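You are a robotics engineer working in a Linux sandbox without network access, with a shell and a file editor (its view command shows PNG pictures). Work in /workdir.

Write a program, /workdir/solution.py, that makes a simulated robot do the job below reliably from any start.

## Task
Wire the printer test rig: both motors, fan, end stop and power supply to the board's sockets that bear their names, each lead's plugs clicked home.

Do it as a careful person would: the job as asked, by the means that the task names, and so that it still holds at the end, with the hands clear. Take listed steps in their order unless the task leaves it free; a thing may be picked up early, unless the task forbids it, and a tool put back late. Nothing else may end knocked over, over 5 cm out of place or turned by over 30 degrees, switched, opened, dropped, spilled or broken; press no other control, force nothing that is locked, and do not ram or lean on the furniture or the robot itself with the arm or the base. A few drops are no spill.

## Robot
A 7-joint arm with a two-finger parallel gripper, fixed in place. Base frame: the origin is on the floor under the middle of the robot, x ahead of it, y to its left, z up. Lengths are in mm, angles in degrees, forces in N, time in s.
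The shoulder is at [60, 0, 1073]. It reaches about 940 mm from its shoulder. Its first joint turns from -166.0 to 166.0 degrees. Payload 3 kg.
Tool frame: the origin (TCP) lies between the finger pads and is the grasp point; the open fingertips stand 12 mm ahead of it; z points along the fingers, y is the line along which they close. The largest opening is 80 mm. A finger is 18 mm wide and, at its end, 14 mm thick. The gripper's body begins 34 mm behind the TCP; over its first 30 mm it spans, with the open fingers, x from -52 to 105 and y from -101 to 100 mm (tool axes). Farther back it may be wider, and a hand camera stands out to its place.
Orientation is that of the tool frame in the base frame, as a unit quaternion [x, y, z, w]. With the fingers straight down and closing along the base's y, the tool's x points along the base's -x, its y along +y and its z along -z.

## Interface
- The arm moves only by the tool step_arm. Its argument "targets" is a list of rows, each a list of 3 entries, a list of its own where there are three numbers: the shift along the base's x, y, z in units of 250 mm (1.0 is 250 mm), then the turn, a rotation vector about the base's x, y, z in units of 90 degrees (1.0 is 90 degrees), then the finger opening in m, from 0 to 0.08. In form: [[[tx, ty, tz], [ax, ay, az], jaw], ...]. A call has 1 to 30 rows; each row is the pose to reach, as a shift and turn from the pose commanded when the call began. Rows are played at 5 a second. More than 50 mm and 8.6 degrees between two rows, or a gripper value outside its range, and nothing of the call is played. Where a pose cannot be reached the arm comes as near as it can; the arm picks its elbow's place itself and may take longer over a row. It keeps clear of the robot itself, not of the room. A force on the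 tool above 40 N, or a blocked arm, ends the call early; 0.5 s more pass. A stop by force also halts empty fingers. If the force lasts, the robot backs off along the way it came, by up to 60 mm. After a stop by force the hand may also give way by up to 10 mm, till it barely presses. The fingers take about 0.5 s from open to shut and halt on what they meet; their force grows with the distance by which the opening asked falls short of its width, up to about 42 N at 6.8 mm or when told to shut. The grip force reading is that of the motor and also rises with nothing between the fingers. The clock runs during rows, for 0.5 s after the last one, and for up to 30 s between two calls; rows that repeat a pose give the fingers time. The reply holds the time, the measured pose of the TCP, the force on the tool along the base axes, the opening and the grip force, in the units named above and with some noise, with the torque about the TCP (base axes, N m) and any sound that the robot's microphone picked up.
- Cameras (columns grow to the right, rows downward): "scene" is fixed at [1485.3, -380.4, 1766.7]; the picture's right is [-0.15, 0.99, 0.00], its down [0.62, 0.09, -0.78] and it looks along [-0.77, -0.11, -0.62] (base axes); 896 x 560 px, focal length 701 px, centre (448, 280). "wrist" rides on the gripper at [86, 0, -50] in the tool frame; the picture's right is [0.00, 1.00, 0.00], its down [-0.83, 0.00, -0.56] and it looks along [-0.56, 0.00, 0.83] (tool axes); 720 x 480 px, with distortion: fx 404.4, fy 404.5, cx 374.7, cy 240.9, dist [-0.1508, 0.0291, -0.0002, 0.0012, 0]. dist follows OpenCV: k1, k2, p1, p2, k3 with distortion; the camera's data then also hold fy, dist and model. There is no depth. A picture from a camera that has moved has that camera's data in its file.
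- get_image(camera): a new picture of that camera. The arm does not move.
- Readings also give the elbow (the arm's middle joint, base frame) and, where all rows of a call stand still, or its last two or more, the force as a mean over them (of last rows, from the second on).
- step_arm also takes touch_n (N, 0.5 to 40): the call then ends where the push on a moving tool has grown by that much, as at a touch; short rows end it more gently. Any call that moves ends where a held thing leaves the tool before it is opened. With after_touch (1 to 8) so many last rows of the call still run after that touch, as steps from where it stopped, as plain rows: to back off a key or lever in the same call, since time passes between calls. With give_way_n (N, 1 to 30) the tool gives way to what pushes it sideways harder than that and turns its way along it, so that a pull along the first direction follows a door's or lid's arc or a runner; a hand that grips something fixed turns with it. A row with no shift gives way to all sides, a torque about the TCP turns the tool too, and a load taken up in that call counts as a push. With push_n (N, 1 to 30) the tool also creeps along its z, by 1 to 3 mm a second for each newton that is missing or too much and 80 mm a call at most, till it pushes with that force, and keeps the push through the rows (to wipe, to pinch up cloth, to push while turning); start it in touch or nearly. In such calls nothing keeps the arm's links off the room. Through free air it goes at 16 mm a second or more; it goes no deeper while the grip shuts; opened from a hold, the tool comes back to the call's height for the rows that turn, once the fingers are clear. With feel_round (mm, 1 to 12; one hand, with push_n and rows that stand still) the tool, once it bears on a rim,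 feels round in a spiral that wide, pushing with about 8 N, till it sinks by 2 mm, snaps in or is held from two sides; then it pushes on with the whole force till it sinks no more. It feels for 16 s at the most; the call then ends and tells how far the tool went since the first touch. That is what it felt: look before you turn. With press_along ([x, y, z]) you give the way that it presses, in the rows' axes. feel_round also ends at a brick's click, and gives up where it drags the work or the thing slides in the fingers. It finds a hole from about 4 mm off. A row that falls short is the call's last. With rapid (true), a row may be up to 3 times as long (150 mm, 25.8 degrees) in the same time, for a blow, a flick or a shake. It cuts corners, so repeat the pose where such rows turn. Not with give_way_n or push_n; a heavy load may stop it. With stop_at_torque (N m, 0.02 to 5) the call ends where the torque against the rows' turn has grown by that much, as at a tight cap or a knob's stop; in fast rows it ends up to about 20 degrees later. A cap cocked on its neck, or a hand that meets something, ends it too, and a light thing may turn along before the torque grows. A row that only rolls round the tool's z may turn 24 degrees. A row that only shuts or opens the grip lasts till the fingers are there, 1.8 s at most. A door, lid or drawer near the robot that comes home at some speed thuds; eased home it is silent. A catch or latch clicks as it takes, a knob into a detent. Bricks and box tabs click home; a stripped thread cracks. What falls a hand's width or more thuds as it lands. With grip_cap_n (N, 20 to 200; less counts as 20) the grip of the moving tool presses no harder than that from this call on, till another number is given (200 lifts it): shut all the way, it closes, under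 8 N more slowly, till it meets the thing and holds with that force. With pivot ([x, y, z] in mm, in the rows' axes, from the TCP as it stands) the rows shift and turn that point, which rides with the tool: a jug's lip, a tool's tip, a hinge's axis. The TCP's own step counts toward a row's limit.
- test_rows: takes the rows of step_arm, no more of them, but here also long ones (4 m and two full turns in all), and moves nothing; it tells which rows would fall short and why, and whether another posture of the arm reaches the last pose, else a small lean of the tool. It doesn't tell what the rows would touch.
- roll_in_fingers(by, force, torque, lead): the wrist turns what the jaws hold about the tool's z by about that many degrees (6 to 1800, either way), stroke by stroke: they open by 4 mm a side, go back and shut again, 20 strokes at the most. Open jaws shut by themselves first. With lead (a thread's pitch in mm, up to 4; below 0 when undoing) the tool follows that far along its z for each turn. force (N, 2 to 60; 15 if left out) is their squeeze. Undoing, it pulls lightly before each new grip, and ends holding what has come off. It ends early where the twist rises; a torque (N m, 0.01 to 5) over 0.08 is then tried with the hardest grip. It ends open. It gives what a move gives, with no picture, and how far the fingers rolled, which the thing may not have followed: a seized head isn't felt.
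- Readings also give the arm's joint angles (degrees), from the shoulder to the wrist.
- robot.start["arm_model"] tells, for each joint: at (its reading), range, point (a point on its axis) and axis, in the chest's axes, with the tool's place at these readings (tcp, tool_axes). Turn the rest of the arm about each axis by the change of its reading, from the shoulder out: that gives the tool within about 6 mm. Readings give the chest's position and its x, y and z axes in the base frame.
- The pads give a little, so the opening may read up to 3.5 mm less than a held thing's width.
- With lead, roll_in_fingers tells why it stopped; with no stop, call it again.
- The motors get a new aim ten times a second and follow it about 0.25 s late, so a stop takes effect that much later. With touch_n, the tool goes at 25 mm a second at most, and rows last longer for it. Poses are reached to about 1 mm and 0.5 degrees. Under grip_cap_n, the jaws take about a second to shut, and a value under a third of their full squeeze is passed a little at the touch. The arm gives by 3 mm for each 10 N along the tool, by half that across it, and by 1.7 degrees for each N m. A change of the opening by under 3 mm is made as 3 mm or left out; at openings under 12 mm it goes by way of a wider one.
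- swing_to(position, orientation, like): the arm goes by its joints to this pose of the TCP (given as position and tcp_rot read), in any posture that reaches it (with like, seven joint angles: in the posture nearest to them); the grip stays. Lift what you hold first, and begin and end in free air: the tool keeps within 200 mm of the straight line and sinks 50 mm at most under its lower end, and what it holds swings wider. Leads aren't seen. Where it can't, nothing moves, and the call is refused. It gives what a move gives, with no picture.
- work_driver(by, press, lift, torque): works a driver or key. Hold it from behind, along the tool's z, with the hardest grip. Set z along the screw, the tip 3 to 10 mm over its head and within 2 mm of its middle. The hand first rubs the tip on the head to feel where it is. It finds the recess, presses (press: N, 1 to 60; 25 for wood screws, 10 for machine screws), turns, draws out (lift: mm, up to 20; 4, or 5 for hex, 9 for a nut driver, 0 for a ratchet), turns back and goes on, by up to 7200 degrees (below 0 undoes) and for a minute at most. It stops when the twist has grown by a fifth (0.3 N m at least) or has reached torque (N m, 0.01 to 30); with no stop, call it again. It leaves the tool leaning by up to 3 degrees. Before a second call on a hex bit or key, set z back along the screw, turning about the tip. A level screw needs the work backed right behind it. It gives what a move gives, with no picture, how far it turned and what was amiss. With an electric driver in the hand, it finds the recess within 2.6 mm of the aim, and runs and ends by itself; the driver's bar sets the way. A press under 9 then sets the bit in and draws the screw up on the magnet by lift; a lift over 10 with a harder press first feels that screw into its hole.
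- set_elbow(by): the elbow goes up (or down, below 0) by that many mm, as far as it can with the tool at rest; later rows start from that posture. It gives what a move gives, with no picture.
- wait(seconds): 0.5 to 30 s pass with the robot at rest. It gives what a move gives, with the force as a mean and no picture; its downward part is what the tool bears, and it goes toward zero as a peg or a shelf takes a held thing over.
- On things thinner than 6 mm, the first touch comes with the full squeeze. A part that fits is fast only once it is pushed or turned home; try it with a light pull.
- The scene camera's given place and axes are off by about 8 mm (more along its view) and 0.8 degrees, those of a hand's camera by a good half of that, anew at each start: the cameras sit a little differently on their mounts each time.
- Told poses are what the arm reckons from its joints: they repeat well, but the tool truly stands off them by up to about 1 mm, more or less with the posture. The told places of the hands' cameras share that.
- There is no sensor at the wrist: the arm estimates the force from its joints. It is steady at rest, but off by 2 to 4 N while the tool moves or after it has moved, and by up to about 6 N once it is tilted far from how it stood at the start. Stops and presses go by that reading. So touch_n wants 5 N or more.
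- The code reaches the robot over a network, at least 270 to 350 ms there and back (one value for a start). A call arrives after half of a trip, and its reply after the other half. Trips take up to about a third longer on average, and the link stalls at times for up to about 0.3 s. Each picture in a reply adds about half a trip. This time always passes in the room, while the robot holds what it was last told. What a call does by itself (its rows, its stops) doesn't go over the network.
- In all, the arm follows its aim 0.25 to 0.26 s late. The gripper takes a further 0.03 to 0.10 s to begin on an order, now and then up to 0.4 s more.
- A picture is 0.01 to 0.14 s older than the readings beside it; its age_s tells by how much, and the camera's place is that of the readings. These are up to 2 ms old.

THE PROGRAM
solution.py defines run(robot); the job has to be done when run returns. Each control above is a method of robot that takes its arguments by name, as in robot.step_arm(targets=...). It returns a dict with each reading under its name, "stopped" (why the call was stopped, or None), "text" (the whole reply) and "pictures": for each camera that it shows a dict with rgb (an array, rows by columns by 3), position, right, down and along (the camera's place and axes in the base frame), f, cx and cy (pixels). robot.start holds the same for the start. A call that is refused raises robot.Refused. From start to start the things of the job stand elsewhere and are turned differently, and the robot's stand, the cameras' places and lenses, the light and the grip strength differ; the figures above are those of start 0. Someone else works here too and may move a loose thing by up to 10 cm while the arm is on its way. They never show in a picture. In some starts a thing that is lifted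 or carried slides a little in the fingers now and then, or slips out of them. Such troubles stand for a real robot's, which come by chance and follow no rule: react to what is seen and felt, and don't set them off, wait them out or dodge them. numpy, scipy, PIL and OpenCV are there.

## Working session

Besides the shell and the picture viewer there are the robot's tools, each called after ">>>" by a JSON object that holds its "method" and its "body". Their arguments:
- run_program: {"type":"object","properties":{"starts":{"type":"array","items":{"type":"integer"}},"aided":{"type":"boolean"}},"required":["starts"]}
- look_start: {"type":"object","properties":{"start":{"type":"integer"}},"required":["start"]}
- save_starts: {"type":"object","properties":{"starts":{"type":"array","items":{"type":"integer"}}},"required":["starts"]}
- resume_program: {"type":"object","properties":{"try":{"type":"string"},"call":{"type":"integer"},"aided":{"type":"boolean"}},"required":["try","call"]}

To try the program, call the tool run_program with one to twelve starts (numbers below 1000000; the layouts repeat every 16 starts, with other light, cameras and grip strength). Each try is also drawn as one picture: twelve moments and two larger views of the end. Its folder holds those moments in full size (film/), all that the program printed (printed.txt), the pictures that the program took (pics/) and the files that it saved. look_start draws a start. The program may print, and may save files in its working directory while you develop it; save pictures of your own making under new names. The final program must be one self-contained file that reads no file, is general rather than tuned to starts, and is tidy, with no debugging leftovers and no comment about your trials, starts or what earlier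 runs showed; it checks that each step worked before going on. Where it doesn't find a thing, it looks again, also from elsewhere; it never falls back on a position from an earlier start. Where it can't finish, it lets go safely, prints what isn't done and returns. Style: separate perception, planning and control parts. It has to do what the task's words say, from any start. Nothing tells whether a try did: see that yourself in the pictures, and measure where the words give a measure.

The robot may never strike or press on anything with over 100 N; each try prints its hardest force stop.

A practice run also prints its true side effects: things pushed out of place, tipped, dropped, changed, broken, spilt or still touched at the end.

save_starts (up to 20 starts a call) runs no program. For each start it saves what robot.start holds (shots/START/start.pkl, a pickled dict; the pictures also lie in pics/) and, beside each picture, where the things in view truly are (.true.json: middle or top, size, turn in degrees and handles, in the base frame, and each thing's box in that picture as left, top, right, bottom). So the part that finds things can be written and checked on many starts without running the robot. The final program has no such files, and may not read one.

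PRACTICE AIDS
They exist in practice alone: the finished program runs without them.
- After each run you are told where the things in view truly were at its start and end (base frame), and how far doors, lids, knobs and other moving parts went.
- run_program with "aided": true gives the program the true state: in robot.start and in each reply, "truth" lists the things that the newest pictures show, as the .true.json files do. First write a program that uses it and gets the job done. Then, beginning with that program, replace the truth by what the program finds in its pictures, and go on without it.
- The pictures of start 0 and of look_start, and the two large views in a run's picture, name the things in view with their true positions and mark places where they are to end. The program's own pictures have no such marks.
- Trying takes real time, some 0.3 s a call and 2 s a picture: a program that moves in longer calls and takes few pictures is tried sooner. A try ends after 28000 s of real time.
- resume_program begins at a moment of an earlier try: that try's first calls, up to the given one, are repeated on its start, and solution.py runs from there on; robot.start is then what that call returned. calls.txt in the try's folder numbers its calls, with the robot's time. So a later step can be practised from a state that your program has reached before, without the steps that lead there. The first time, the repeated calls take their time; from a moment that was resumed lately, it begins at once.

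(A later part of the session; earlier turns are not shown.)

```bash
cd /workdir; cat src/a_model.py src/b3_held.py; cat dev/hook.py; cat dev/x13.py
```

```text
"""Wire the printer test rig: five leads, each from a socket of the board to the part of that name.

The plugs lie flat and the sockets face up.  So each plug is picked from above, stood up between the
finger pads by drawing its nose along an upright face of the rig, measured in the hand and pushed home.

Lengths are in mm and angles in degrees.  Once the rig is found, everything is in the rig's frame: the
origin on the bench under the board's middle socket, x towards the motors, y along the row, z up.
"""
import itertools
import re
from collections import Counter, namedtuple

import cv2
import numpy as np
from scipy.optimize import least_squares
from scipy.spatial.transform import Rotation

# ======================================================================================================
# Geometry
# ======================================================================================================

X, Y, Z = np.eye(3)
norm = np.linalg.norm


def turn(axis, degrees):
    return Rotation.from_rotvec(np.asarray(axis, float) * degrees, degrees=True).as_matrix()


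def turn_vector(matrix):
    return Rotation.from_matrix(matrix).as_rotvec(degrees=True)


def heading(v):
    return np.degrees(np.arctan2(v[1], v[0]))


def wrap(angle, middle=0.0):
    return (angle - middle + 180) % 360 - 180 + middle


class Pose:
    """A rigid placement: turn R, then shift p."""

    def __init__(self, R=np.eye(3), p=(0, 0, 0)):
        self.R, self.p = np.asarray(R, float), np.asarray(p, float)

    @staticmethod
    def of(six):
        return Pose(turn(six[3:6], 1), six[:3])

    def __call__(self, points):
        return np.asarray(points, float) @ self.R.T + self.p

    def __matmul__(self, other):
        return Pose(self.R @ other.R, self(other.p))

    def __add__(self, shift):
        return Pose(self.R, self.p + shift)

    @property
    def inv(self):
        return Pose(self.R.T, -self.R.T @ self.p)


DOWN = np.diag([-1.0, 1.0, -1.0])


def hand_turn(yaw, lean=0.0, roll=0.0):
    """Fingers down; a positive lean tips the hand over to its camera's side."""
    return turn(Z, yaw) @ turn(Y, -lean) @ turn(X, roll) @ DOWN


def hand_angles(R):
    yaw, pitch, roll = Rotation.from_matrix(R @ DOWN).as_euler('ZYX', degrees=True)
    return np.array([yaw, -pitch, roll])


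def box(x0, x1, y0, y1, z0, z1):
    return np.array([[x0, y0, z0], [x1, y1, z1]], float)


def corners(block):
    return np.array(list(itertools.product(*block.T)))


def skin(block, step):
    """Points all over the surface of a box."""
    axes = [np.linspace(lo, hi, int(np.ceil((hi - lo) / step)) + 1) for lo, hi in block.T]
    grid = np.stack(np.meshgrid(*axes), -1).reshape(-1, 3)
    return grid[((grid == block[0]) | (grid == block[1])).any(1)]


def box_distance(points, block):
    """Signed distance of points from a box."""
    d = np.maximum(block[0] - points, points - block[1])
    return norm(np.maximum(d, 0), axis=-1) + np.minimum(d.max(-1), 0)


# ======================================================================================================
# What the things are like
# ======================================================================================================

Socket = namedtuple('Socket', 'top height mouth colour')
Lead = namedtuple('Lead', 'name colour nose board device')

SOCKETS = {
    'board X MOTOR': Socket((0, -66, 25.2), 10.6, (6, 14), 'white'),
    'board END STOP': Socket((0, -33, 25.2), 10.6, (7, 10), 'white'),
    'board FAN': Socket((0, 0, 25.2), 10.6, (6, 7), 'red'),
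    'board Y MOTOR': Socket((0, 33, 25.2), 10.6, (6, 14), 'white'),
    'board POWER': Socket((0, 66, 25.2), 10.6, (8, 12), 'yellow'),
    'END STOP': Socket((-0.8, -128, 24), 13, (7, 10), 'white'),
    'FAN': Socket((63.2, -104, 24), 15, (6, 7), 'red'),
    'Y MOTOR': Socket((83, -38, 60), 9, (6, 14), 'white'),
    'X MOTOR': Socket((83, 42, 60), 9, (6, 14), 'white'),
    'POWER SUPPLY': Socket((19.2, 133, 50), 9, (8, 12), 'yellow'),
}
# In this order no cord comes to lie over a socket that is still to be filled.
LEADS = [
    Lead('Y motor lead', 'green', (13, 5), 'board Y MOTOR', 'Y MOTOR'),
    Lead('fan lead', 'red', (6, 5), 'board FAN', 'FAN'),
    Lead('power lead', 'yellow', (11, 7), 'board POWER', 'POWER SUPPLY'),
    Lead('X motor lead', 'blue', (13, 5), 'board X MOTOR', 'X MOTOR'),
    Lead('end stop lead', 'white', (9, 6), 'board END STOP', 'END STOP'),
]
CORD_LENGTH, CORD_THICKNESS = 240, 3.5

PARTS = {
    'plate': box(-37.5, 132.5, -170, 170, 0, 9),
    'board': box(-35, 40, -85, 85, 0, 14.6),
    'heat sinks': box(22, 36, -76, 76, 0, 22),
    'switch board': box(-10, 10, -161, -110, 0, 11),
    'switch': box(-7, 12, -161, -146, 0, 19),
    'fan': box(79, 120, -146, -105, 0, 19),
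    'right motor': box(72, 117, -59, -17, 0, 51),
    'left motor': box(72, 117, 21, 63, 0, 51),
    'supply': box(-5, 123, 102, 164, 0, 41),
}
PARTS.update({name: box(s.top[0] - 8, s.top[0] + 8, s.top[1] - 9.5, s.top[1] + 9.5, 0, s.top[2])
              for name, s in SOCKETS.items()})
LABELS = [box(-27, -14, -157, -101, 0, 9.2), box(-27, -14, 102, 164, 0, 9.2), box(55, 69, -150, -117, 0, 9.2),
          box(54, 68, -67, -9, 0, 9.2), box(54, 68, 13, 71, 0, 9.2)]
BENCH = box(-2000, 2000, -2000, 2000, -100, 0)
BEHIND_RIG = [box(175, 500, -200, 420, 0, 40), box(175, 500, -25, 75, 0, 100)]

# A plug's frame: the origin in the body's front face, x across its width, z along the nose.
PLUG_BODY = box(-8, 8, -5.5, 5.5, -20, 0)
PLUG_RELIEF = box(-3, 3, -3, 3, -26, -20)
PLUG_MIDDLE = np.array([0, 0, -10.0])
NOSE_LENGTH = 7


def nose_box(lead):
    w, t = lead.nose
    return box(-w / 2, w / 2, -t / 2, t / 2, 0, NOSE_LENGTH)


def seated(socket, flip=1):
    """The pose of a plug that is home in that socket."""
    return Pose(np.array([[0, flip, 0], [flip, 0, 0], [0, 0, -1]]), SOCKETS[socket].top)


# The arm: the lengths between its joints, the angle that the forearm's offset makes, the last joint's middle.
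UPPER_ARM, FOREARM, WRIST_OFFSET, HAND_LENGTH = 326.6, 392.8, 88, 207
FOREARM_OFFSET, TWIST_MIDDLE = 12.1, -45

# The hand, in the tool frame.
PAD = box(-9, 9, 0, 14, -11, 12)
HAND_BLOCKS = [box(-19, 19, -101, 101, -100, -35), box(-52, -19, -18, 18, -88, -50),
               box(-45, 48, -45, 45, -200, -110)]
CAMERA_OUTLINE = np.array([[103, -56], [115, -76], [94, -90], [30, -103], [77, -71], [103, -56]], float)
CAMERA_AT, CAMERA_ALONG = np.array([86, 0, -50.0]), np.array([-0.56, 0, 0.83])


def stand_angle(held):
    """By how much the nose of a plug with that pose in the tool frame points off the fingers, camera-wards."""
    return np.degrees(np.arctan2(held.R[0, 2], held.R[2, 2]))


def pad_patch(held):
    """Middle and area of the patch where the pads cover a plug with that pose in the tool frame."""
    x, z = np.meshgrid(np.arange(-8.5, 9), np.arange(-10.5, 12))
    patch = np.c_[x.ravel(), np.zeros(x.size), z.ravel()]
    patch = patch[box_distance(held.inv(patch + [0, held(PLUG_MIDDLE)[1], 0]), PLUG_BODY) <= 0]
    return (patch.mean(0) if len(patch) else np.zeros(3)), len(patch)


def finger_blocks(opening):
    blocks = []
    for block in (PAD, box(-9, 9, 0, 20, -18, -11), box(-10, 10, 0, 26, -35, -18)):
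        near = block + [0, opening / 2, 0]
        blocks += [near, np.sort(near * [1, -1, 1], axis=0)]
    return blocks


# ---- a plug between the pads

def slipped(held, x, y, z, degrees):
    """A held plug after a shift and a turn about its middle."""
    R = turn(Y, degrees)
    middle = held(PLUG_MIDDLE)
    return Pose(R, middle + [x, y, z] - R @ middle) @ held


def can_be_held(held):
    return pad_patch(held)[1] > 3 and -130 < stand_angle(held) < 130


Outline = namedtuple('Outline', 'points normals radii worth any_colour')


class HeldPlug:
    """Fits a plug's outline to the edges in a view of the hand; a state is a slip from the expected pose."""

    def __init__(self, view, lead, expected, width, doubt):
        self.view, self.model, self.expected, self.width = view, PlugModel(lead), expected, width
        self.doubt = np.array([doubt[0], 2, doubt[0], doubt[1]])
        self.slopes = {}
        for sigma in (1.6, 0.8):
            soft = cv2.GaussianBlur(np.sqrt(view.rgb + 8), (0, 0), sigma)
            self.slopes[sigma] = [cv2.Sobel(soft, cv2.CV_32F, *order) * sigma / 8 for order in ((1, 0), (0, 1))]
        hue = cv2.GaussianBlur(view.rgb + 6, (0, 0), 0.8)
        hue /= hue.sum(2, keepdims=True)
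        own = np.median(view.sample(hue, view.tool(expected(skin(box(-4, 4, -1, 1, -14, -6), 2)))), 0)
        self.alike = np.float32(ramp(norm(hue - own, axis=2), 0.04 + 0.5 * norm(own - 1 / 3), 0.015 + 0.2 * norm(own - 1 / 3)))

    def edge_strength(self, sigma, pixels, outline):
        """How clearly the plug ends at those pixels; the last but one axis runs along the outline."""
        right, down = (self.view.read(slope, pixels) for slope in self.slopes[sigma])
        inside = np.maximum(self.view.read(self.alike, pixels - 2.5 * sigma * outline.normals), outline.any_colour)
        return norm(right * outline.normals[:, :1] + down * outline.normals[:, 1:], axis=-1) * (0.25 + 0.75 * inside)

    def outline(self, held):
        """The edges of the silhouette and of the body's nearest face: tool-frame points, outward in the picture."""
        view = self.view
        pieces = list(held(self.model.cores[:3]))
        towards = held.R[:, :2].T @ (CAMERA_AT - held.p) * abs(held.R[1, 1::-1])
        side = np.argmax(abs(towards))
        pieces.append(pieces[0][self.model.cores[0][:, side] * towards[side] > 0])
        radii = self.model.radii[[0, 1, 2, 0]]
        shapes, scale = [view.project(view.tool(piece)) for piece in pieces], view.scale(view.tool(held.p))
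        rows = []
        for k, (piece, shape) in enumerate(zip(pieces, shapes)):
            order = cv2.convexHull(np.float32(shape), returnPoints=False)[:, 0]
            for i, j in zip(order, np.roll(order, -1)):
                edge = shape[j] - shape[i]
                if norm(edge) < 3 or (k == 3 and abs(edge[1]) > abs(edge[0])):
                    continue
                count = int(norm(edge) / 3) + 1
                along = (np.arange(count)[:, None] + 0.5) / count
                normal = edge[::-1] * [1, -1] / norm(edge)
                pixels = shape[i] + along * edge + normal * radii[k] * scale
                bare = pixels[:, 1] < view.size[1] - 6
                for m in {0, 1, 2} - {k} if k < 3 else ():
                    bare &= outline_distance(pixels, shapes[m]) > (radii[m] + 0.5) * scale
                rows += [(*point, *normal, radii[k], k) for point in (piece[i] + along * (piece[j] - piece[i]))[bare]]
        points, normals, radii, piece = np.split(np.array(rows), [3, 5, 6], axis=1)
        middle, half = held(PLUG_MIDDLE)[1], self.width / 2 - radii[:, 0]
        pinched = (piece[:, 0] == 0) & (abs(normals[:, 0]) > 0.7) & (abs(points[:, 0]) < 10) & (points[:, 2] < 12.5)
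        points[pinched, 1] = np.clip(points[:, 1], middle - half, middle + half)[pinched]
        return Outline(points, normals, radii, np.where(pinched, 0.3, 1.0), (piece[:, 0] == 2) | (normals[:, 1] > 0.7))

    def shown(self, points, outline):
        local = self.view.pose.inv(self.view.tool(points))
        return self.view.pixels_of(local) + outline.normals * outline.radii * self.view.focal[0] / local[..., 2:]

    def unlikeliness(self, states):
        return np.log1p(((states / self.doubt) ** 2).sum(-1))

    def search(self):
        """The best states on a coarse grid, one for each of three ranges of the angle."""
        view = self.view
        shifts = np.stack(np.meshgrid(np.arange(-8, 8.1, 1.0), (-1, 0, 1), np.arange(-8.25, 8.3, 0.75)), -1).reshape(-1, 1, 3)
        inside = np.concatenate([skin(box(-5, 5, -3, 3, -17, -3), 5), skin(box(-1, 1, -1, 1, 1, 5), 2)])
        best = []
        for degrees in np.arange(-35, 36, 5):
            held = slipped(self.expected, 0, 0, 0, degrees)
            outline = self.outline(held)
            strength = self.edge_strength(1.6, self.shown(outline.points + shifts, outline), outline)
            states = np.c_[shifts[:, 0], np.full(len(shifts), degrees)]
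            score = np.average(strength / (strength + 0.35), 1, outline.worth) - 0.012 * self.unlikeliness(states)
            score += 0.25 * view.sample(self.alike, view.tool(held(inside) + shifts)).mean(1)
            best.append((score.max(), *states[np.argmax(score)]))
        return [np.array(max(best[k:k + 5])[1:]) for k in (0, 5, 10)]

    def refine(self, state):
        """The state near that one whose outline lies on edges, and the share that does, less where its colour goes on."""
        for reach in (5, 4, 3, 2):
            steps = np.arange(-reach, reach + 0.01, 0.2)[:, None]
            held = slipped(self.expected, *state)
            outline = self.outline(held)
            pixels = self.shown(outline.points, outline)
            strength = self.edge_strength(0.8, pixels + steps[:, None] * outline.normals, outline)
            peak = np.argmax(strength * (1 - 0.25 * (steps / reach) ** 2), 0)
            height = strength[peak, np.arange(len(peak))]
            weight = outline.worth * (abs(steps[peak, 0]) < reach - 0.1) * height / (height + 0.3)
            edges, own = pixels + steps[peak] * outline.normals, held.inv(outline.points)

            def misses(s):
                off = ((self.shown(slipped(self.expected, *s)(own), outline) - edges) * outline.normals).sum(1)
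                return np.r_[off * weight, s / self.doubt * 0.5]

            fit = least_squares(misses, state, loss='soft_l1', f_scale=0.3, xtol=1e-3)
            state = fit.x
        share = np.average((abs(fit.fun[:-4]) < 0.7 * weight) & (height > 0.15), weights=outline.worth)
        beyond = self.view.read(self.alike, edges + 7 * outline.normals)
        return state, share - 0.25 * np.average(beyond, weights=1e-6 + (outline.worth > 0.5) * (outline.normals[:, 1] < 0.5))


def find_held(view, lead, expected, width, doubt):
    """The pose of the plug in the tool frame, which may be off the expected one by about doubt (mm, degrees)."""
    plug = HeldPlug(view, lead, expected, width, doubt)
    fits = [plug.refine(state) for state in [np.zeros(4)] + plug.search()]
    fits = [fit for fit in fits if can_be_held(slipped(expected, *fit[0]))] + [(np.zeros(4), 0.3)]
    state, score = max(fits, key=lambda fit: fit[1] - 0.04 * plug.unlikeliness(fit[0]))
    return Sighting(slipped(expected, *state), score)


# ---------------- development hook
import pickle,time,traceback
np.set_printoptions(precision=1,suppress=True,linewidth=220)
DBG={}; LOG=[]; G={}; CL=None
def _truth(col=''):
    out=[]; F=G['job'].arm.frame
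    for t in G.get('truth') or []:
        if t['name'].endswith('plug') and t['name'].startswith(col):
            y=np.radians(t['yaw']); ti=np.radians(t['tilt']); a=np.array([np.sin(y)*np.sin(ti),-np.cos(y)*np.sin(ti),-np.cos(ti)])
            out.append((F.inv(np.array(t['centre'])+[0,0,.3])-F.R.T@a*.5,F.R.T@a,t))
    return out
def _now(): return f"[{G['n']}|{G['job'].arm.reply['time_s']:.0f}]"
class _R:
    def __init__(s,r): s.r=r; s.start=r.start
    def __getattr__(s,k):
        f=getattr(s.r,k)
        if k=='Refused': return f
        def g(**kw):
            try: r=f(**kw)
            except s.r.Refused as e: print('   REFUSED',k,str(e)[:200]); raise
            G['n']+=1
            if k=='get_image':
                G['truth']=r.get('truth'); j=G.get('job'); p=dict(r['pictures'][kw['camera']])
                p['rgb']=cv2.imencode('.png',p['rgb'])[1]
                LOG.append(dict(pic=p,cam=kw['camera'],n=G['n'],step=G.get('step'),truth=G['truth'],tool=(j.arm.pose.R,j.arm.pose.p),width=j.arm.width,frame=(j.arm.frame.R,j.arm.frame.p),mount=(j.mount.R,j.mount.p),gains=j.gains,plugged=set(j.plan.plugged)))
            elif k in('step_arm','swing_to','set_elbow'):
                a=G['job'].arm; P=a.frame.inv(r['position']); st=r['stopped'] or ('SHORT' if 'out of reach' in r['text'] else None); h=r.get('heard')
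                print(G['n'],G.get('step'),round(r['time_s'],1),len(kw['targets']) if k=='step_arm' else (k,np.round(kw.get('like',0))),kw.get('touch_n',''),P,hand_angles(a.frame.R.T@Rotation.from_quat(r['tcp_rot']).as_matrix()),'F',a.frame.R.T@np.array(r.get('mean force',r['ft_force'])),r['width'],r['grip_force'],np.round(r['joint angles']),'|',re.sub(r'(?m)^(time_s|position|tcp_rot|ft_force|moment|width|grip_force|joint angles|elbow|chest \w+|mean force|joints allow[^:]*):.*$','',r['text']).replace('\n',' ').strip()[:300],file=CL,flush=True)
                if st or (h and 'snap' not in str(h)) or G.get('push') and 'mean force' in r:
                    print(f"     [{G['n']}]",P,'F',a.frame.R.T@np.array(r.get('mean force',r['ft_force'])),'w',r['width'],r['grip_force'],(st or '')[:70],h or '')
            return r
        return g
def _wrap(cls,name,after=None):
    f=getattr(cls,name) if cls else globals()[name]
    def g(*a,**k):
        old=G.get('step')
        if cls is Job and name!='measure':
            G['step']=name+' '+a[0].lead.colour+' '+' '.join(x for x in a[1:] if isinstance(x,str)); print(_now(),G['step'])
        try: r=f(*a,**k)
        finally: G['step']=old
        if after: after(r,*a,**k)
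        return r
    if cls: setattr(cls,name,g)
    else: globals()[name]=g
def _P(p): return (p.R,p.p)
def _plugs(r,views,lead,*a):
    r=[Sighting(p,G['sc'].get(id(p),0)) for p in r]
    LOG[-1].setdefault('plugs',[]).extend((lead.colour,_P(s.pose),s.score) for s in r)
    for s in r:
        m=s.pose(PLUG_MIDDLE); t=min(_truth(lead.colour),key=lambda t:norm(t[0]-m),default=None)
        print(f"   #{len(LOG)-1} plug",m,'dir',round(heading(s.pose.R[:,2])),'dip',round(-np.degrees(np.arcsin(s.pose.R[2,2]))),'roll',round(np.degrees(np.arctan2(abs(s.pose.R[2,0]),abs(s.pose.R[2,1])))),f'sc {s.score:.2f}',*(('err',m-t[0],round(np.degrees(np.arccos(min(1,t[1]@s.pose.R[:,2]))))) if t else ()))
    if not r: print(f"   #{len(LOG)-1} none; truth",[t[0] for t in _truth(lead.colour)])
def _beta(tool,t,held):
    out=[]
    for a in (t[1],t[1]*[-1,-1,1]):
        a=tool.R.T@a; a=a*np.sign(a@[.7,0,.7]); out.append(round(np.degrees(np.arctan2(a[0],a[2]))))
    return out
def _held(r,view,lead,exp,width,doubt): G['fits'].append((exp,r))
def _grasp(g,pl,plug,others,*a):
    print('   grasp',*((hand_angles(g.pose.R),g.pose.p,'open',round(g.opening),'w',g.width,'cost',round(g.cost,1),'others',len(others)) if g else (None,)))
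def _walls(r,*a):
    if (G.get('step') or '').startswith('stand'): print('   wall',r and (r.wall.point.round().tolist(),round(hand_angles(r.turns[0])[1]),float(round(r.depth,1)),r.last)); G['sw']=[]
_sa=Swing.step_at
def _sa2(s,p):
    k=_sa(s,p); a=G['job'].arm; G.setdefault('sw',[]).append(f"{k}/{p.p[1]-a.aim.p[1]:.0f}/{a.force[1]:.0f}"); return k
Swing.step_at=_sa2
_me=Job.measure
def _me2(j,*a):
    if G.get('sw'): print('   swing',*G.pop('sw'))
    G['fits']=[]; v=_me(j,*a); m=j.held(PLUG_MIDDLE); LOG[-1]['tool']=_P(v.tool); ex,sc,d=G['fits'][0][0],[f[1].score for f in G['fits'] if f[1].pose is j.held][0],a[0]
    LOG[-1]['held']=(j.lead.colour,_P(ex),_P(j.held),d,sc); t=min(_truth(j.lead.colour),key=lambda t:norm(t[0]-v.tool.p),default=None)
    print(f"   #{len(LOG)-1} held",m[::2],round(stand_angle(j.held)),'sc',*[f'{f[1].score:.2f}'+(f'@{stand_angle(f[1].pose):.0f}' if len(G['fits'])>1 else '') for f in G['fits']],f'w {j.arm.width:.0f} exp',ex(PLUG_MIDDLE)[::2],round(stand_angle(ex)),*(('true',v.tool.inv(t[0])[::2],_beta(v.tool,t,j.held)) if t else ()))
    return v
Job.measure=_me2
_tr=Job.travel
def _tr2(j,*a,**k):
    _tr(j,*a,**k)
    if k.get('rest')==5 and HANG:
        v=j.view(); print(f"   #{len(LOG)-1} hanging",[t[0]-j.arm.pose.p for t in _truth(j.lead.colour) if norm(t[0]-j.arm.pose.p)>30],hand_angles(j.arm.pose.R))
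_wrap(None,'free_strand',lambda r,*a: r[1] is None or print('   crossing',round(r[0]),r[1])); _wrap(Planner,'pinch',lambda r,p,s,l,e: print('   pinch',len(s),len(l),r and (r.p,hand_angles(r.R))))
G['sc']={}; _wrap(None,'fit_plug',lambda r,*a:G['sc'].__setitem__(id(r.pose),r.score))
_wrap(None,'find_hanging',lambda r,v,l,e: print(f'   #{len(LOG)-1} hanging',r-e))
_cp=Arm.change_posture
def _cp2(a,j): o=np.round(a.reply['joint angles']); _cp(a,j); print('   posture',o,'->',np.round(a.reply['joint angles']))
Arm.change_posture=_cp2
_init=Job.__init__
def _i(s,r): G['job']=s; _init(s,r)
Job.__init__=_i
for _n in ('pick','stand_up','insert','put_down','unplug','check','shed','pinch_cord','lay_out'):
    if hasattr(Job,_n): _wrap(Job,_n)
_wrap(Job,'find_rig',lambda r,j:print('   rig',j.arm.frame.p,round(heading(j.arm.frame.R[:,0]),2),'mount',j.mount.p,np.round(turn_vector(j.mount.R),2).tolist(),np.round(j.gains,2).tolist()))
_wrap(None,'socket_state',lambda r,v,l,s: r=='filled' or print('   state',s,r)); _wrap(None,'find_plugs',_plugs); _wrap(None,'find_held',_held); _wrap(Planner,'grasp',_grasp); _wrap(Planner,'swing',_walls)
def _take(r,j,*a): print('   took w',j.arm.width,'f',j.arm.reply['grip_force'],'off',j.arm.pose.p-a[0].p)
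_wrap(None,'find_mouth',lambda r,v,n,*a: print('   mouth',None if r is None else r-SOCKETS[n].top) if (G.get('step') or '').startswith('insert') else None)
_fm=Job.feel_mouth; _sd=Job.set_down; _pu=Job.push
def _sd2(j,h): _sd(j,h); G.setdefault('zs',[]).append(round(float(j.arm.pose.p[2]-h.p[2]),1))
def _fm2(j,h):
    G['zs']=[]; r=_fm(j,h); print('   probes',G['zs'],'->',None if r is None else r.p[:2]-h.p[:2],'hand',hand_angles(h.R)); return r
def _pu2(j,h):
    G['push']=0; G['zs']=[]; out=[]; n=j.arm.note
    def n2(r): x=n(r); out.append(f"{(j.arm.pose@j.held)(Z*7)[2]-(h@j.held)(Z*7)[2]:.1f}/{j.arm.force[2]:.0f}"); return x
    j.arm.note=n2
    try: r=_pu(j,h)
    finally: del j.arm.note
    print('   push',*out,r,'grip',j.arm.reply['grip_force']); return r
Job.feel_mouth=_fm2; Job.set_down=_sd2; Job.push=_pu2
_t=Job.take
def _t2(j,*a):
    try: _t(j,*a)
    finally: _take(0,j,*a)
Job.take=_t2
_lg=Job.let_go
class Enough(Exception): pass
def _lg2(j):
    G['setbacks']=G.get('setbacks',0)+1
    if G['setbacks']>MAXSET: raise Enough()
    _lg(j)
Job.let_go=_lg2; MAXSET=6
_run=run
def run(robot):
    global CL
    G['n']=0; t=time.process_time(); CL=open('calls.log','w')
    try: _run(_R(robot))
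    except Exception: traceback.print_exc(limit=-2)
    finally:
        _R(robot).get_image(camera='scene')
        pickle.dump(LOG,open('log.pkl','wb')); print('cpu',round(time.process_time()-t),'\n'+' '*DOTS+'.')
DOTS=4000
def resumed(robot,run,idx,colour):
    robot.start.setdefault('pictures',{})['wrist']=robot.r.get_image(camera='wrist')['pictures']['wrist']
    if 'arm_model' not in robot.start: robot.start['arm_model']=pickle.load(open('/workdir/shots/1/start.pkl','rb'))['arm_model']
    job=Job(robot); e=pickle.load(open(f'/workdir/runs/{run}/log.pkl','rb'))[idx]
    job.work_in(Pose(*e['frame'])); job.mount=Pose(*e['mount']); job.gains=e['gains']; job.plan.plugged=set(e['plugged'])
    job.lead=next(l for l in LEADS if l.colour==colour)
    if 'held' in e: job.held=Pose(*e['held'][2]); job.arm.jaw=0
    return job
def _run(robot):
    job=resumed(robot,'043_start32',83,'green'); a=job.arm; plan=job.plan
    def snap(t):
        r=robot.get_image(camera='scene'); print(t,a.pose.p,hand_angles(a.pose.R),[(t[0],t[2]['tilt']) for t in _truth('green')])
    job.grip_seated('Y MOTOR'); snap(5)
    for k in range(6):
        job.go(a.aim+Z*-1.0,mm=1.5,rest=2); print(a.pose.p,a.force,a.reply.get('heard'))
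    snap(6)
    for k in range(10):
        job.go(a.aim+Z*1.5,mm=1.5,rest=2); print(a.pose.p,a.force,a.reply.get('heard'))
DOTS=0
```

```bash
cd /workdir; cat src/b1_percept.py src/b2_plugs.py
```

```text
# ======================================================================================================
# Perception
# ======================================================================================================

BENCH_HEIGHT = 880                              # only where the search for the rig begins


def ramp(value, lo, hi):
    return np.clip((value - lo) / (hi - lo), 0, 1)


def camera_pose(picture):
    u, _, vt = np.linalg.svd(np.array([picture['right'], picture['down'], picture['along']]).T)
    return Pose(u @ vt, picture['position'])


class View:
    """A picture with its camera, placed in the working frame."""

    def __init__(self, picture, frame=Pose(), mount=Pose(), gains=(1, 1, 1)):
        self.told = camera_pose(picture)
        self.pose = frame.inv @ self.told @ mount
        self.focal = np.array([picture['f'], picture.get('fy', picture['f'])])
        self.centre = np.array([picture['cx'], picture['cy']])
        self.dist = np.asarray(picture.get('dist', np.zeros(5)), float)
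        self.rgb = np.asarray(picture['rgb'], np.float32) * np.float32(gains)
        self.size = np.array(self.rgb.shape[1::-1])
        self.maps = {}
        self.free = np.ones(self.rgb.shape[:2], np.float32)
        self.tool = None

    def add_hand(self, tool, opening):
        """Notes where the hand was, and that its fingers hide a part of the picture."""
        self.tool = tool
        links = [box(-12, 12, opening / 2, opening / 2 + 45, -45, -16) * [1, side, 1] for side in (1, -1)]
        for block in finger_blocks(opening) + links:
            outline = cv2.convexHull(np.int32(self.project(tool(skin(np.sort(block, axis=0), 8)))))
            cv2.fillConvexPoly(self.free, outline, 0)
        self.free = cv2.erode(self.free, np.ones((9, 9), np.uint8))

    def pixels_of(self, local):
        """Where points of the camera's own frame show."""
        x, y = (local[..., k] / np.maximum(local[..., 2], 1.0) for k in (0, 1))
        k1, k2, p1, p2, k3 = self.dist
        r = np.minimum(x * x + y * y, 2.5)
        gain = 1 + r * (k1 + r * (k2 + r * k3))
        bent = [x * gain + 2 * p1 * x * y + p2 * (r + 2 * x * x), y * gain + p1 * (r + 2 * y * y) + 2 * p2 * x * y]
        return np.stack(bent, -1) * self.focal + self.centre

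    def project(self, points):
        return self.pixels_of(self.pose.inv(points))

    def rays(self, pixels):
        matrix = np.array([[self.focal[0], 0, self.centre[0]], [0, self.focal[1], self.centre[1]], [0, 0, 1]])
        flat = cv2.undistortPointsIter(np.asarray(pixels, float).reshape(-1, 1, 2), matrix, self.dist, None, None,
                                       (cv2.TERM_CRITERIA_COUNT, 12, 0))[:, 0]
        rays = np.c_[flat, np.ones(len(flat))] @ self.pose.R.T
        return rays / norm(rays, axis=1, keepdims=True)

    def scale(self, point):
        """Pixels to the millimetre at that point."""
        return self.focal[0] / max(1.0, self.pose.inv(point)[2])

    def shows(self, points, border=5):
        pixels = self.project(points)
        return ((pixels > border) & (pixels < self.size - border)).all(-1)

    @staticmethod
    def read(image, pixels):
        flat = np.float32(pixels).reshape(-1, 2)
        padded = np.resize(flat, (len(flat) // 1000 + 1, 1000, 2))
        values = cv2.remap(image, padded, None, cv2.INTER_LINEAR).reshape(-1, *image.shape[2:])
        return values[:len(flat)].reshape(pixels.shape[:-1] + image.shape[2:])

    def sample(self, image, points):
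        return self.read(image, self.project(points))

    def colour(self, name):
        """How much each pixel looks like that colour, from 0 to 1."""
        if name not in self.maps:
            soft = cv2.GaussianBlur(self.rgb, (0, 0), 0.7)
            hue, _, value = cv2.split(cv2.cvtColor(soft, cv2.COLOR_RGB2HSV))
            vivid = (value - soft.min(2)) / (value + 6)
            light = value / np.median(value)

            def near(middle, half):
                return ramp(abs(wrap(hue - middle)), half + 6, half - 6)

            self.maps = {
                'red': near(358, 17) * ramp(vivid, 0.36, 0.58),
                'yellow': near(46, 14) * ramp(vivid, 0.54, 0.72),
                'green': near(130, 45) * ramp(vivid, 0.2, 0.4),
                'blue': near(220, 28) * ramp(vivid, 0.3, 0.52),
                'white': ramp(vivid, 0.25, 0.15) * ramp(light, 0.55, 0.8),
                'black': ramp(light, 0.5, 0.25) * ramp(vivid, 0.7, 0.45),
                'board': near(150, 50) * ramp(vivid, 0.1, 0.25) * ramp(light, 1.3, 0.9),
            }
            # Where a blue or green edge blurs into the wood, it looks white.
            self.maps['white'] *= 1 - cv2.dilate(np.maximum(self.maps['blue'], self.maps['green']), np.ones((5, 5)))
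        return self.maps[name]


# ---- the rig

def top_points(block, step, inset=0.0):
    x, y = (np.linspace(lo + inset, hi - inset, max(2, int((hi - lo) / step))) for lo, hi in block.T[:2])
    return np.stack(np.meshgrid(x, y, block[1, 2]), -1).reshape(-1, 3)


def rig_marks():
    """Points of the rig, in groups: the colour that they have and the group's weight."""
    def tops(colour):
        return np.concatenate([top_points(PARTS[n], 9, 1.5) for n, s in SOCKETS.items() if s.colour == colour])

    board = PARTS['board']
    around = top_points(board + [[-16, -16, 0], [16, 16, 0]], 12)
    return [('board', top_points(board, 14, 6), 1.5), ('board', around[box_distance(around, board) > 10], -1.0),
            ('red', tops('red'), 1.0), ('yellow', tops('yellow'), 1.0), ('white', tops('white'), 1.0),
            ('white', top_points(PARTS['supply'], 20, 5), 0.7), ('black', top_points(PARTS['fan'], 12, 5), 0.5)]


RIG_MARKS = rig_marks()


def rig_pose(x, y, z, yaw):
    return Pose(turn(Z, yaw), (x, y, z))


def rig_search(view, around, reach, steps, blur):
    """The best (x, y, z, yaw) of the rig on a grid, and its score."""
    axes = [middle + np.arange(-half, half + 1e-6, step) for middle, half, step in zip(around, reach, steps)]
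    places = np.stack(np.meshgrid(*axes[:3]), -1).reshape(-1, 1, 3)
    sigma = blur * view.scale(around[:3])
    maps = {name: cv2.GaussianBlur(view.colour(name), (0, 0), sigma) for name, _, _ in RIG_MARKS}
    scores = np.array([sum(weight * view.sample(maps[name], places + points @ turn(Z, yaw).T).mean(1)
                           for name, points, weight in RIG_MARKS) for yaw in axes[3]])
    i, j = np.unravel_index(np.argmax(scores), scores.shape)
    return np.r_[places[j, 0], axes[3][i]], scores[i, j]


def spot_rig(view):
    """The rig's rough (x, y, z, yaw) in the base frame from one picture, or None."""
    x, y = np.meshgrid(np.arange(-300, 1100, 5.0), np.arange(-1000, 1000, 5.0))
    plan = view.sample(view.colour('board'), np.stack([x, y, np.full_like(x, BENCH_HEIGHT + 15)], -1))
    plan = cv2.GaussianBlur(plan, (0, 0), 6) - cv2.GaussianBlur(plan, (0, 0), 16)
    found = []
    for _ in range(4):
        k = np.unravel_index(np.argmax(plan), plan.shape)
        guess, _ = rig_search(view, [x[k], y[k], BENCH_HEIGHT, 0], (32, 32, 0, 180), (8, 8, 1, 8), 5)
        found.append(rig_search(view, guess, (9, 9, 20, 6), (3, 3, 10, 2), 2))
        plan[np.hypot(x - x[k], y - y[k]) < 90] = -1
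    guess, score = max(found, key=lambda f: f[1])
    return guess if score > 2.7 else None


def find_mouth(view, name, place, reach):
    """The middle of a socket's mouth near that place, on the level of it, or None."""
    step, socket = 0.25, SOCKETS[name]
    def grid(half):
        return np.meshgrid(*(np.arange(-round(h / step), round(h / step) + 1) * step for h in half), indexing='ij')

    x, y = grid((7, 8.75))
    outside = np.maximum(abs(x) - socket.mouth[0] / 2, abs(y) - socket.mouth[1] / 2)
    template = np.float32(ramp(outside, -0.5, 0.8))
    x, y = grid((7 + reach, 8.75 + reach))
    points = place(np.stack([x, y, np.zeros_like(x)], -1) + socket.top)
    if not view.shows(points).all():
        return None
    mix = {'white': (0.3, 0.4, 0.3), 'red': (1, -0.7, 0), 'yellow': (0.5, 0.5, -0.9)}[socket.colour]
    match = cv2.matchTemplate(view.sample(view.rgb, points) @ np.float32(mix), template, cv2.TM_CCOEFF_NORMED)
    i, j = np.unravel_index(np.argmax(match), match.shape)
    if match[i, j] < 0.72 or not (0 < i < match.shape[0] - 1 and 0 < j < match.shape[1] - 1):
        return None
    shift = [k + (a - c) / (2 * (a - 2 * b + c)) for k, (a, b, c) in ((i, match[i - 1:i + 2, j]), (j, match[i, j - 1:j + 2]))]
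    return place(np.r_[np.array(shift) * step - reach, 0] + socket.top)


def survey_rig(pictures, guess):
    """The rig's frame, the hand camera's error on its mount and its colour gains; None if they don't fit."""
    views = [View(picture) for picture in pictures]
    places = [rig_pose(*rig_search(view, guess, (24, 24, 12, 3), (3, 3, 12, 1.5), 2)[0]) for view in views]
    state = np.r_[guess, np.zeros(6)]
    for reach in (7, 3):
        seen = []
        for view, place in zip(views, places):
            for name, socket in SOCKETS.items():
                mouth = find_mouth(view, name, place, reach)
                if mouth is not None:
                    seen.append((view, socket, view.project(mouth)))
        if len(seen) < 4 * len(views):
            return None

        def misses(s):
            rig, mount = rig_pose(*s[:4]), Pose.of(s[4:])
            return np.concatenate([view.pixels_of((view.told @ mount).inv(rig(socket.top))) - pixel
                                   for view, socket, pixel in seen] + [s[4:7] / 30, s[7:] / 3])

        fit = least_squares(misses, state, loss='soft_l1', f_scale=0.4)
        state = fit.x
        places = [rig_pose(*state[:4])] * len(views)
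        for view in views:
            view.pose = view.told @ Pose.of(state[4:])
    if np.median(abs(fit.fun)) > 0.6:
        return None
    rims = [view.sample(view.rgb, places[0](socket.top + np.array([[-5.8, 0, 0], [5.8, 0, 0]])))
            for view, socket, _ in seen if socket.colour == 'white']
    rims = np.concatenate(rims)
    tint = np.median(rims / rims.mean(1, keepdims=True), 0)
    return places[0], Pose.of(state[4:]), 1 / tint


# ---- loose plugs

Sighting = namedtuple('Sighting', 'pose score')

LOOKALIKES = {colour: [PARTS[n] for n, s in SOCKETS.items() if s.colour == colour] for colour in ('red', 'yellow', 'white')}
LOOKALIKES['red'] += [PARTS['switch board']]
LOOKALIKES['white'] += [PARTS[n] for n in ('supply', 'left motor', 'right motor', 'heat sinks')] + LABELS
LOOKALIKES['green'] = [PARTS['board']] + [PARTS[n] + [[39, -2, 0], [2, 2, 2]] for n in ('left motor', 'right motor')]
LOOKALIKES['blue'] = []


def first_hit(origin, rays, blocks):
    """How far each ray goes till it meets one of the boxes."""
    hit = np.full(len(rays), np.inf)
    for block in blocks:
        t = (block[:, None] - origin) / np.where(rays == 0, 1e-9, rays)
        near, far = t.min(0).max(1), t.max(0).min(1)
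        hit = np.minimum(hit, np.where((near < far) & (near > 0), near, np.inf))
    return hit


def ends_on_lookalike(origin, rays, colour):
    """Which rays end on a part of the rig that has a lead's colour."""
    alike = first_hit(origin, rays, [block + [[-1], [1]] for block in LOOKALIKES[colour]])
    return np.isfinite(alike) & (alike <= first_hit(origin, rays, PARTS.values()))


def halves(pixels):
    """The middles of a patch's two halves, for two plugs that lie side by side."""
    spread = pixels - pixels.mean(0)
    side = spread @ np.linalg.eigh(spread.T @ spread)[1][:, 1] > 0
    return [pixels[side].mean(0), pixels[~side].mean(0)]


def blobs(view, colour, height=20, blocks=()):
    """Rays to the patches of that colour, outside the blocks, that have a plug's size at that height; cords are too thin."""
    ahead = view.pose.R[:, 2]
    scale = view.scale(view.pose.p + ahead * (view.pose.p[2] - height) / max(0.4, -ahead[2]))
    disc = cv2.getStructuringElement(cv2.MORPH_ELLIPSE, (int(3.3 * scale) * 2 + 1,) * 2)
    mask = cv2.morphologyEx(np.uint8(view.colour(colour) * view.free > 0.5), cv2.MORPH_CLOSE, np.ones((3, 3), np.uint8))
    for block in blocks:
        if view.shows(corners(block), -150).all():
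            cv2.fillConvexPoly(mask, cv2.convexHull(np.int32(view.project(corners(block)))), 0)
    count, labels = cv2.connectedComponents(cv2.morphologyEx(mask, cv2.MORPH_OPEN, disc))
    middles = []
    for label in range(1, count):
        pixels = np.argwhere(labels == label)[:, ::-1]
        area = len(pixels) / scale ** 2
        if 50 < area < 1800:
            middles.append(pixels.mean(0))
        if 600 < area < 1800:
            middles += halves(pixels)
    return view.rays(middles) if middles else np.zeros((0, 3))


def plug_places(views, colour):
    """Places above the bench where two views agree on a plug-sized patch of that colour."""
    rays = [np.r_[blobs(view, colour), blobs(view, colour, blocks=LOOKALIKES[colour])] for view in views]
    found = []
    for i, j in itertools.combinations(range(len(views)), 2):
        a, b = views[i].pose.p, views[j].pose.p
        for u, v in itertools.product(rays[i], rays[j]):
            s, t = np.linalg.lstsq(np.c_[u, -v], b - a, rcond=None)[0]
            place, gap = (a + s * u + b + t * v) / 2, norm(a + s * u - b - t * v)
            inside = any(box_distance(place, block) < 2.5 for block in LOOKALIKES[colour] + [PARTS['board']])
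            if gap < 5 and min(s, t) > 60 and -8 < place[2] < 130 and not inside:
                found.append((gap - norm(a - b) / 50, place))
    places = []
    for _, place in sorted(found, key=lambda f: f[0]):
        if all(norm(place - other) > 8 for other in places) and colour_fill(views, colour, place) > 0.6:
            places.append(place)
    return places


def outline_distance(pixels, points):
    """About how far each pixel lies outside the convex outline of the points."""
    hull = points[cv2.convexHull(np.float32(points), returnPoints=False)[:, 0]]
    edges = np.roll(hull, -1, 0) - hull
    normals = edges[:, ::-1] * [1, -1] / (norm(edges, axis=1, keepdims=True) + 1e-9)
    return (normals @ pixels.T - (hull * normals).sum(1)[:, None]).max(0)


class PlugModel:
    """A plug as it shows, in convex pieces with rounded edges: body, nose, black strain relief and the cord's beginning."""

    def __init__(self, lead):
        square = np.array([[1, 1], [1, -1], [-1, -1], [-1, 1]] * 2)
        ring = np.array([(turn(Z, angle) @ X)[:2] for angle in range(0, 360, 45)])
        w, t = np.array(lead.nose) * [0.46, 0.5] + [0.16, 0.1]
        pieces = [[(square * [7.5, 5.0], -0.5), (square * [7.5, 5.0], -19.4)],
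                  [(square[:4] * [w, t], -2), (square[:4] * [w, t], 5.95), (square * [w - 0.95, t - 0.95], 6.9)],
                  [(ring * 3.56, -19.7), (ring * 2.48, -25.7)],
                  [(square * 0.8, -26.6), (square * 0.8, -32)]]
        self.cores = np.array([[(x, y, z) for outline, z in piece for x, y in outline] for piece in pieces])
        self.radii = np.array([0.35, 0.0, 0.0, 0.9])
        self.colour = lead.colour


class Patch:
    """The part of a view round a place, short of the places beside it, for comparing with a plug's outline."""

    def __init__(self, view, place, model, mm, beside):
        self.view, self.model, self.scale = view, model, view.scale(place)
        self.soft = max(1.2, mm * self.scale)
        steps = np.arange(-27, 27.1, mm) * self.scale
        pixels = np.stack(np.meshgrid(steps, steps), -1).reshape(-1, 2)
        middle = view.project(place)
        self.pixels = pixels[norm(pixels, axis=1) < 27.1 * self.scale] + middle
        rays, origin = view.rays(self.pixels), view.pose.p
        usable = (first_hit(origin, rays, PARTS.values()) > norm(place - origin) - 6) & ~ends_on_lookalike(origin, rays, model.colour)
        for other in map(view.project, beside):
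            if norm(other - middle) > 15 * self.scale:
                usable &= norm(self.pixels - other, axis=1) > norm(self.pixels - middle, axis=1)
        self.weight = view.read(view.free, self.pixels) * usable
        self.colour, self.black = (view.read(view.colour(name), self.pixels) for name in (model.colour, 'black'))

    def draw(self, pose, grow=0.0):
        """Where the lead's colour and the black should show."""
        outlines = self.view.project(pose(self.model.cores))
        body, nose, relief, cord = (ramp(outline_distance(self.pixels, points) - (r + grow) * self.scale, self.soft, -self.soft)
                                    for points, r in zip(outlines, self.model.radii))
        solid = np.maximum(body, nose)
        if pose.R[:, 2] @ (pose.p - self.view.pose.p) > 0:
            return np.maximum(solid * (1 - relief), cord), relief * (1 - cord)
        return np.maximum(solid, cord * (1 - relief)), relief * (1 - solid)

    def misses(self, pose):
        colour, black = self.draw(pose)
        return np.r_[(colour - self.colour) * self.weight, 0.7 * black * (1 - self.black) * self.weight]

    def agreement(self, pose):
        """The share of the plug that is in sight, and how well its outline fits there (1 at best)."""
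        inner, wide = self.draw(pose, -0.5)[0], sum(self.draw(pose, 3.0))
        ring = np.clip(wide - sum(self.draw(pose, 0.7)), 0, 1) * self.weight
        seen = inner * self.weight
        return seen.sum() / (inner.sum() + 1), seen @ self.colour / (seen.sum() + 1) - ring @ self.colour / (ring.sum() + 1)


def plug_turns():
    """A coarse spread of the ways that a plug can be turned."""
    for dip, count in ((-30, 12), (0, 18), (25, 16), (50, 12), (75, 6)):
        for yaw, roll in itertools.product(np.arange(count) * 360 / count, (90, 45, 0, -45)):
            yield turn(Z, yaw) @ turn(Y, 90 + dip) @ turn(Z, roll)


PLUG_TURNS = list(plug_turns())


def settle(patches, pose, rounds):
    """The pose near that one whose outline fits the patches best, and what is left of the misfit."""
    middle = pose(PLUG_MIDDLE)

    def moved(six):
        R = turn(six[3:], 5) @ pose.R
        return Pose(R, middle + six[:3] - R @ PLUG_MIDDLE)

    def misses(six):
        trial = moved(six)
        sunk = min(0.0, trial(corners(PLUG_BODY))[:, 2].min() + 0.5)
        return np.concatenate([patch.misses(trial) for patch in patches] + [[sunk], six * 0.03])

    six, miss = np.zeros(6), misses(np.zeros(6))
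    for _ in range(rounds):
        slope = np.array([(misses(six + step) - miss) / 0.15 for step in np.eye(6) * 0.15])
        step = np.linalg.solve(slope @ slope.T + 0.3 * np.eye(6), -slope @ miss)
        tries = [(misses(six + step * k), six + step * k) for k in (2.0, 1.0, 0.4)]
        better, there = min(tries, key=lambda t: t[0] @ t[0])
        if better @ better > miss @ miss - 0.02:
            break
        miss, six = better, there
    return moved(six), miss @ miss


def refine_plug(views, lead, pose, beside):
    """A plug's pose from the views that show it, starting at that pose."""
    model, middle = PlugModel(lead), pose(PLUG_MIDDLE)
    patches = [Patch(view, middle, model, 0.6, beside) for view in views if view.shows(middle)]
    pose, _ = settle(patches, pose, 8)
    fits = [fit for share, fit in (patch.agreement(pose) for patch in patches) if share > 0.5]
    return Sighting(pose, (np.mean(fits) + min(fits)) / 2 if len(fits) > 1 else 0.0)


def fit_plug(views, lead, place, beside):
    """The plug at about that place, whichever way it is turned."""
    model = PlugModel(lead)
    patches = [Patch(view, place, model, 1.3, beside) for view in views if view.shows(place)]
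    poses = [Pose(R, place - R @ (PLUG_MIDDLE + Z)) for R in PLUG_TURNS]
    costs = [sum(norm(patch.misses(pose)) ** 2 for patch in patches) for pose in poses]
    starts = []
    for k in np.argsort(costs):
        if all(norm(poses[k].R[:, 2] - s.R[:, 2]) > 0.6 or abs(poses[k].R[:, 0] @ s.R[:, 0]) < 0.8 for s in starts):
            starts.append(poses[k])
            if len(starts) == 6:
                break
    pose, _ = min((settle(patches, start, 8) for start in starts), key=lambda fit: fit[1])
    return refine_plug(views, lead, pose, beside)


def find_plugs(views, lead, taken=()):
    """The loose plugs of that lead that the views show; those in the sockets named are left out."""
    known, places = [seated(name)(PLUG_MIDDLE) for name in taken], plug_places(views, lead.colour)[:10]
    sightings, found = [], []
    for place in places:
        if all(norm(place - other) > 14 for other in known + [s.pose(PLUG_MIDDLE) for s in sightings if s.score > 0.8]):
            sightings.append(fit_plug(views, lead, place, places))
    for sighting in sorted(sightings, key=lambda s: -s.score):
        middle = sighting.pose(PLUG_MIDDLE)
        if sighting.score > 0.66 and all(norm(middle - other) > 12 for other in known) and box_distance(middle, PARTS['board']) > 3.5:
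            found.append(sighting.pose)
            known.append(middle)
    return found[:2]


def colour_fill(views, colour, place):
    """How much of that colour the views show round a place."""
    ball = place + corners(box(-2.5, 2.5, -2.5, 2.5, -2.5, 2.5))
    return np.mean([view.sample(view.colour(colour), ball).mean() for view in views
                    if view.sample(view.free, place[None])[0] > 0.5] or [0])


def find_hanging(view, lead, expected):
    """Where the plug hangs that is expected at about that place and just that height."""
    rays = blobs(view, lead.colour, expected[2])
    places = view.pose.p + rays * (expected[2] - view.pose.p[2]) / rays[:, 2:]
    return min((place for place in places if norm(place - expected) < 50), key=lambda place: norm(place - expected), default=expected)


def lead_points(views, lead, block):
    """The points in a block that the views, or all but one in six of them, show in the lead's colour."""
    points = np.stack(np.meshgrid(*(np.arange(lo, hi, 2.0) for lo, hi in block.T)), -1).reshape(-1, 3)
    spare = np.full(len(points), len(views) // 6)
    for view in views:
        spare -= view.sample(cv2.dilate(view.colour(lead.colour), np.ones((2, 2))) * view.free, points) < 0.6
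        points, spare = points[spare >= 0], spare[spare >= 0]
    for view in views:
        spare -= ends_on_lookalike(view.pose.p, points - view.pose.p, lead.colour)
    return points[(spare >= 0) & np.all([box_distance(points, part) > 1 for part in PARTS.values()], 0)]


def leads_near(views, plug):
    """Points of cords and other plugs round a plug."""
    middle = plug(PLUG_MIDDLE)
    views = [view for view in views if view.sample(view.free, middle[None])[0] > 0.5]
    block = box(-40, 40, -40, 40, max(2 - middle[2], -14), 12) + middle
    points = np.concatenate([lead_points(views, lead, block) for lead in LEADS])
    points = points[box_distance(plug.inv(points), box(-8, 8, -5.5, 5.5, -34, 7)) > 3.5]
    for view in views:
        own = view.project(plug(corners(box(-8, 8, -5.5, 5.5, -20, 7))))
        points = points[outline_distance(view.project(points), own) > view.scale(middle)]
    return points


def free_strand(views, lead, plug):
    """How far the cord of a plug on the bench runs till it goes under another lead, and where; or 0 and None."""
    step, tail = 0.7, plug([0, 0, -33])
    view = min(views, key=lambda view: norm(view.project(plug([0, 0, -70])) - view.centre))
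    x, y = np.meshgrid(*[np.arange(-150, 150, step)] * 2)
    points = np.stack([x + tail[0], y + tail[1], np.full_like(x, 2.5)], -1)
    shown = {other: view.sample(view.colour(other.colour) * view.free, points) > 0.5 for other in LEADS}
    own, others = shown.pop(lead), np.any(list(shown.values()), 0)

    def gap(mask):
        return cv2.distanceTransform(np.uint8(~mask), cv2.DIST_L2, 3) * step

    _, labels, stats, _ = cv2.connectedComponentsWithStats(np.uint8(own))
    thick = np.isin(labels, labels[gap(~own) > 4])
    cord = own & ~thick & (stats[labels, cv2.CC_STAT_AREA] * step ** 2 > 25)
    strand = cord & (labels == labels.flat[np.argmin(np.where(cord, np.hypot(x, y), np.inf))])
    under = strand & (gap(others) < 2.5) & (gap(cord & ~strand) < 14) & (gap(thick) > 12)
    return (strand.sum() * step ** 2 / CORD_THICKNESS, points[under].mean(0)) if under.any() else (0.0, None)


def cord_stretches(points):
    """The middles and directions of the thin, straight stretches among a lead's points."""
    found = []
    for point in points[np.unique(np.round(points / 6), axis=0, return_index=True)[1]]:
        near = points[norm(points - point, axis=1) < 11]
        if len(near) > 8:
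            spread, axes = np.linalg.eigh(np.cov(near.T))
            if spread[1] < 2.4 ** 2 and spread[2] > 4.2 ** 2:
                found.append((near.mean(0), axes[:, 2]))
    return found


def socket_state(views, lead, socket):
    """What the views show of a socket: 'filled' with a plug of the lead, 'empty', or 'hidden'."""
    body = seated(socket)(skin(box(-5, 5, -3, 3, -17, -6), 3))
    views = [view for view in views if view.shows(body).all() and view.sample(view.free, body).min() > 0.5]
    if sum(find_mouth(view, socket, Pose(), 2) is not None for view in views) > 1:
        return 'empty'
    fills = [view.sample(view.colour(lead.colour), body).mean() for view in views]
    return 'filled' if len(views) > 1 and np.median(fills) > 0.45 else 'hidden'
```

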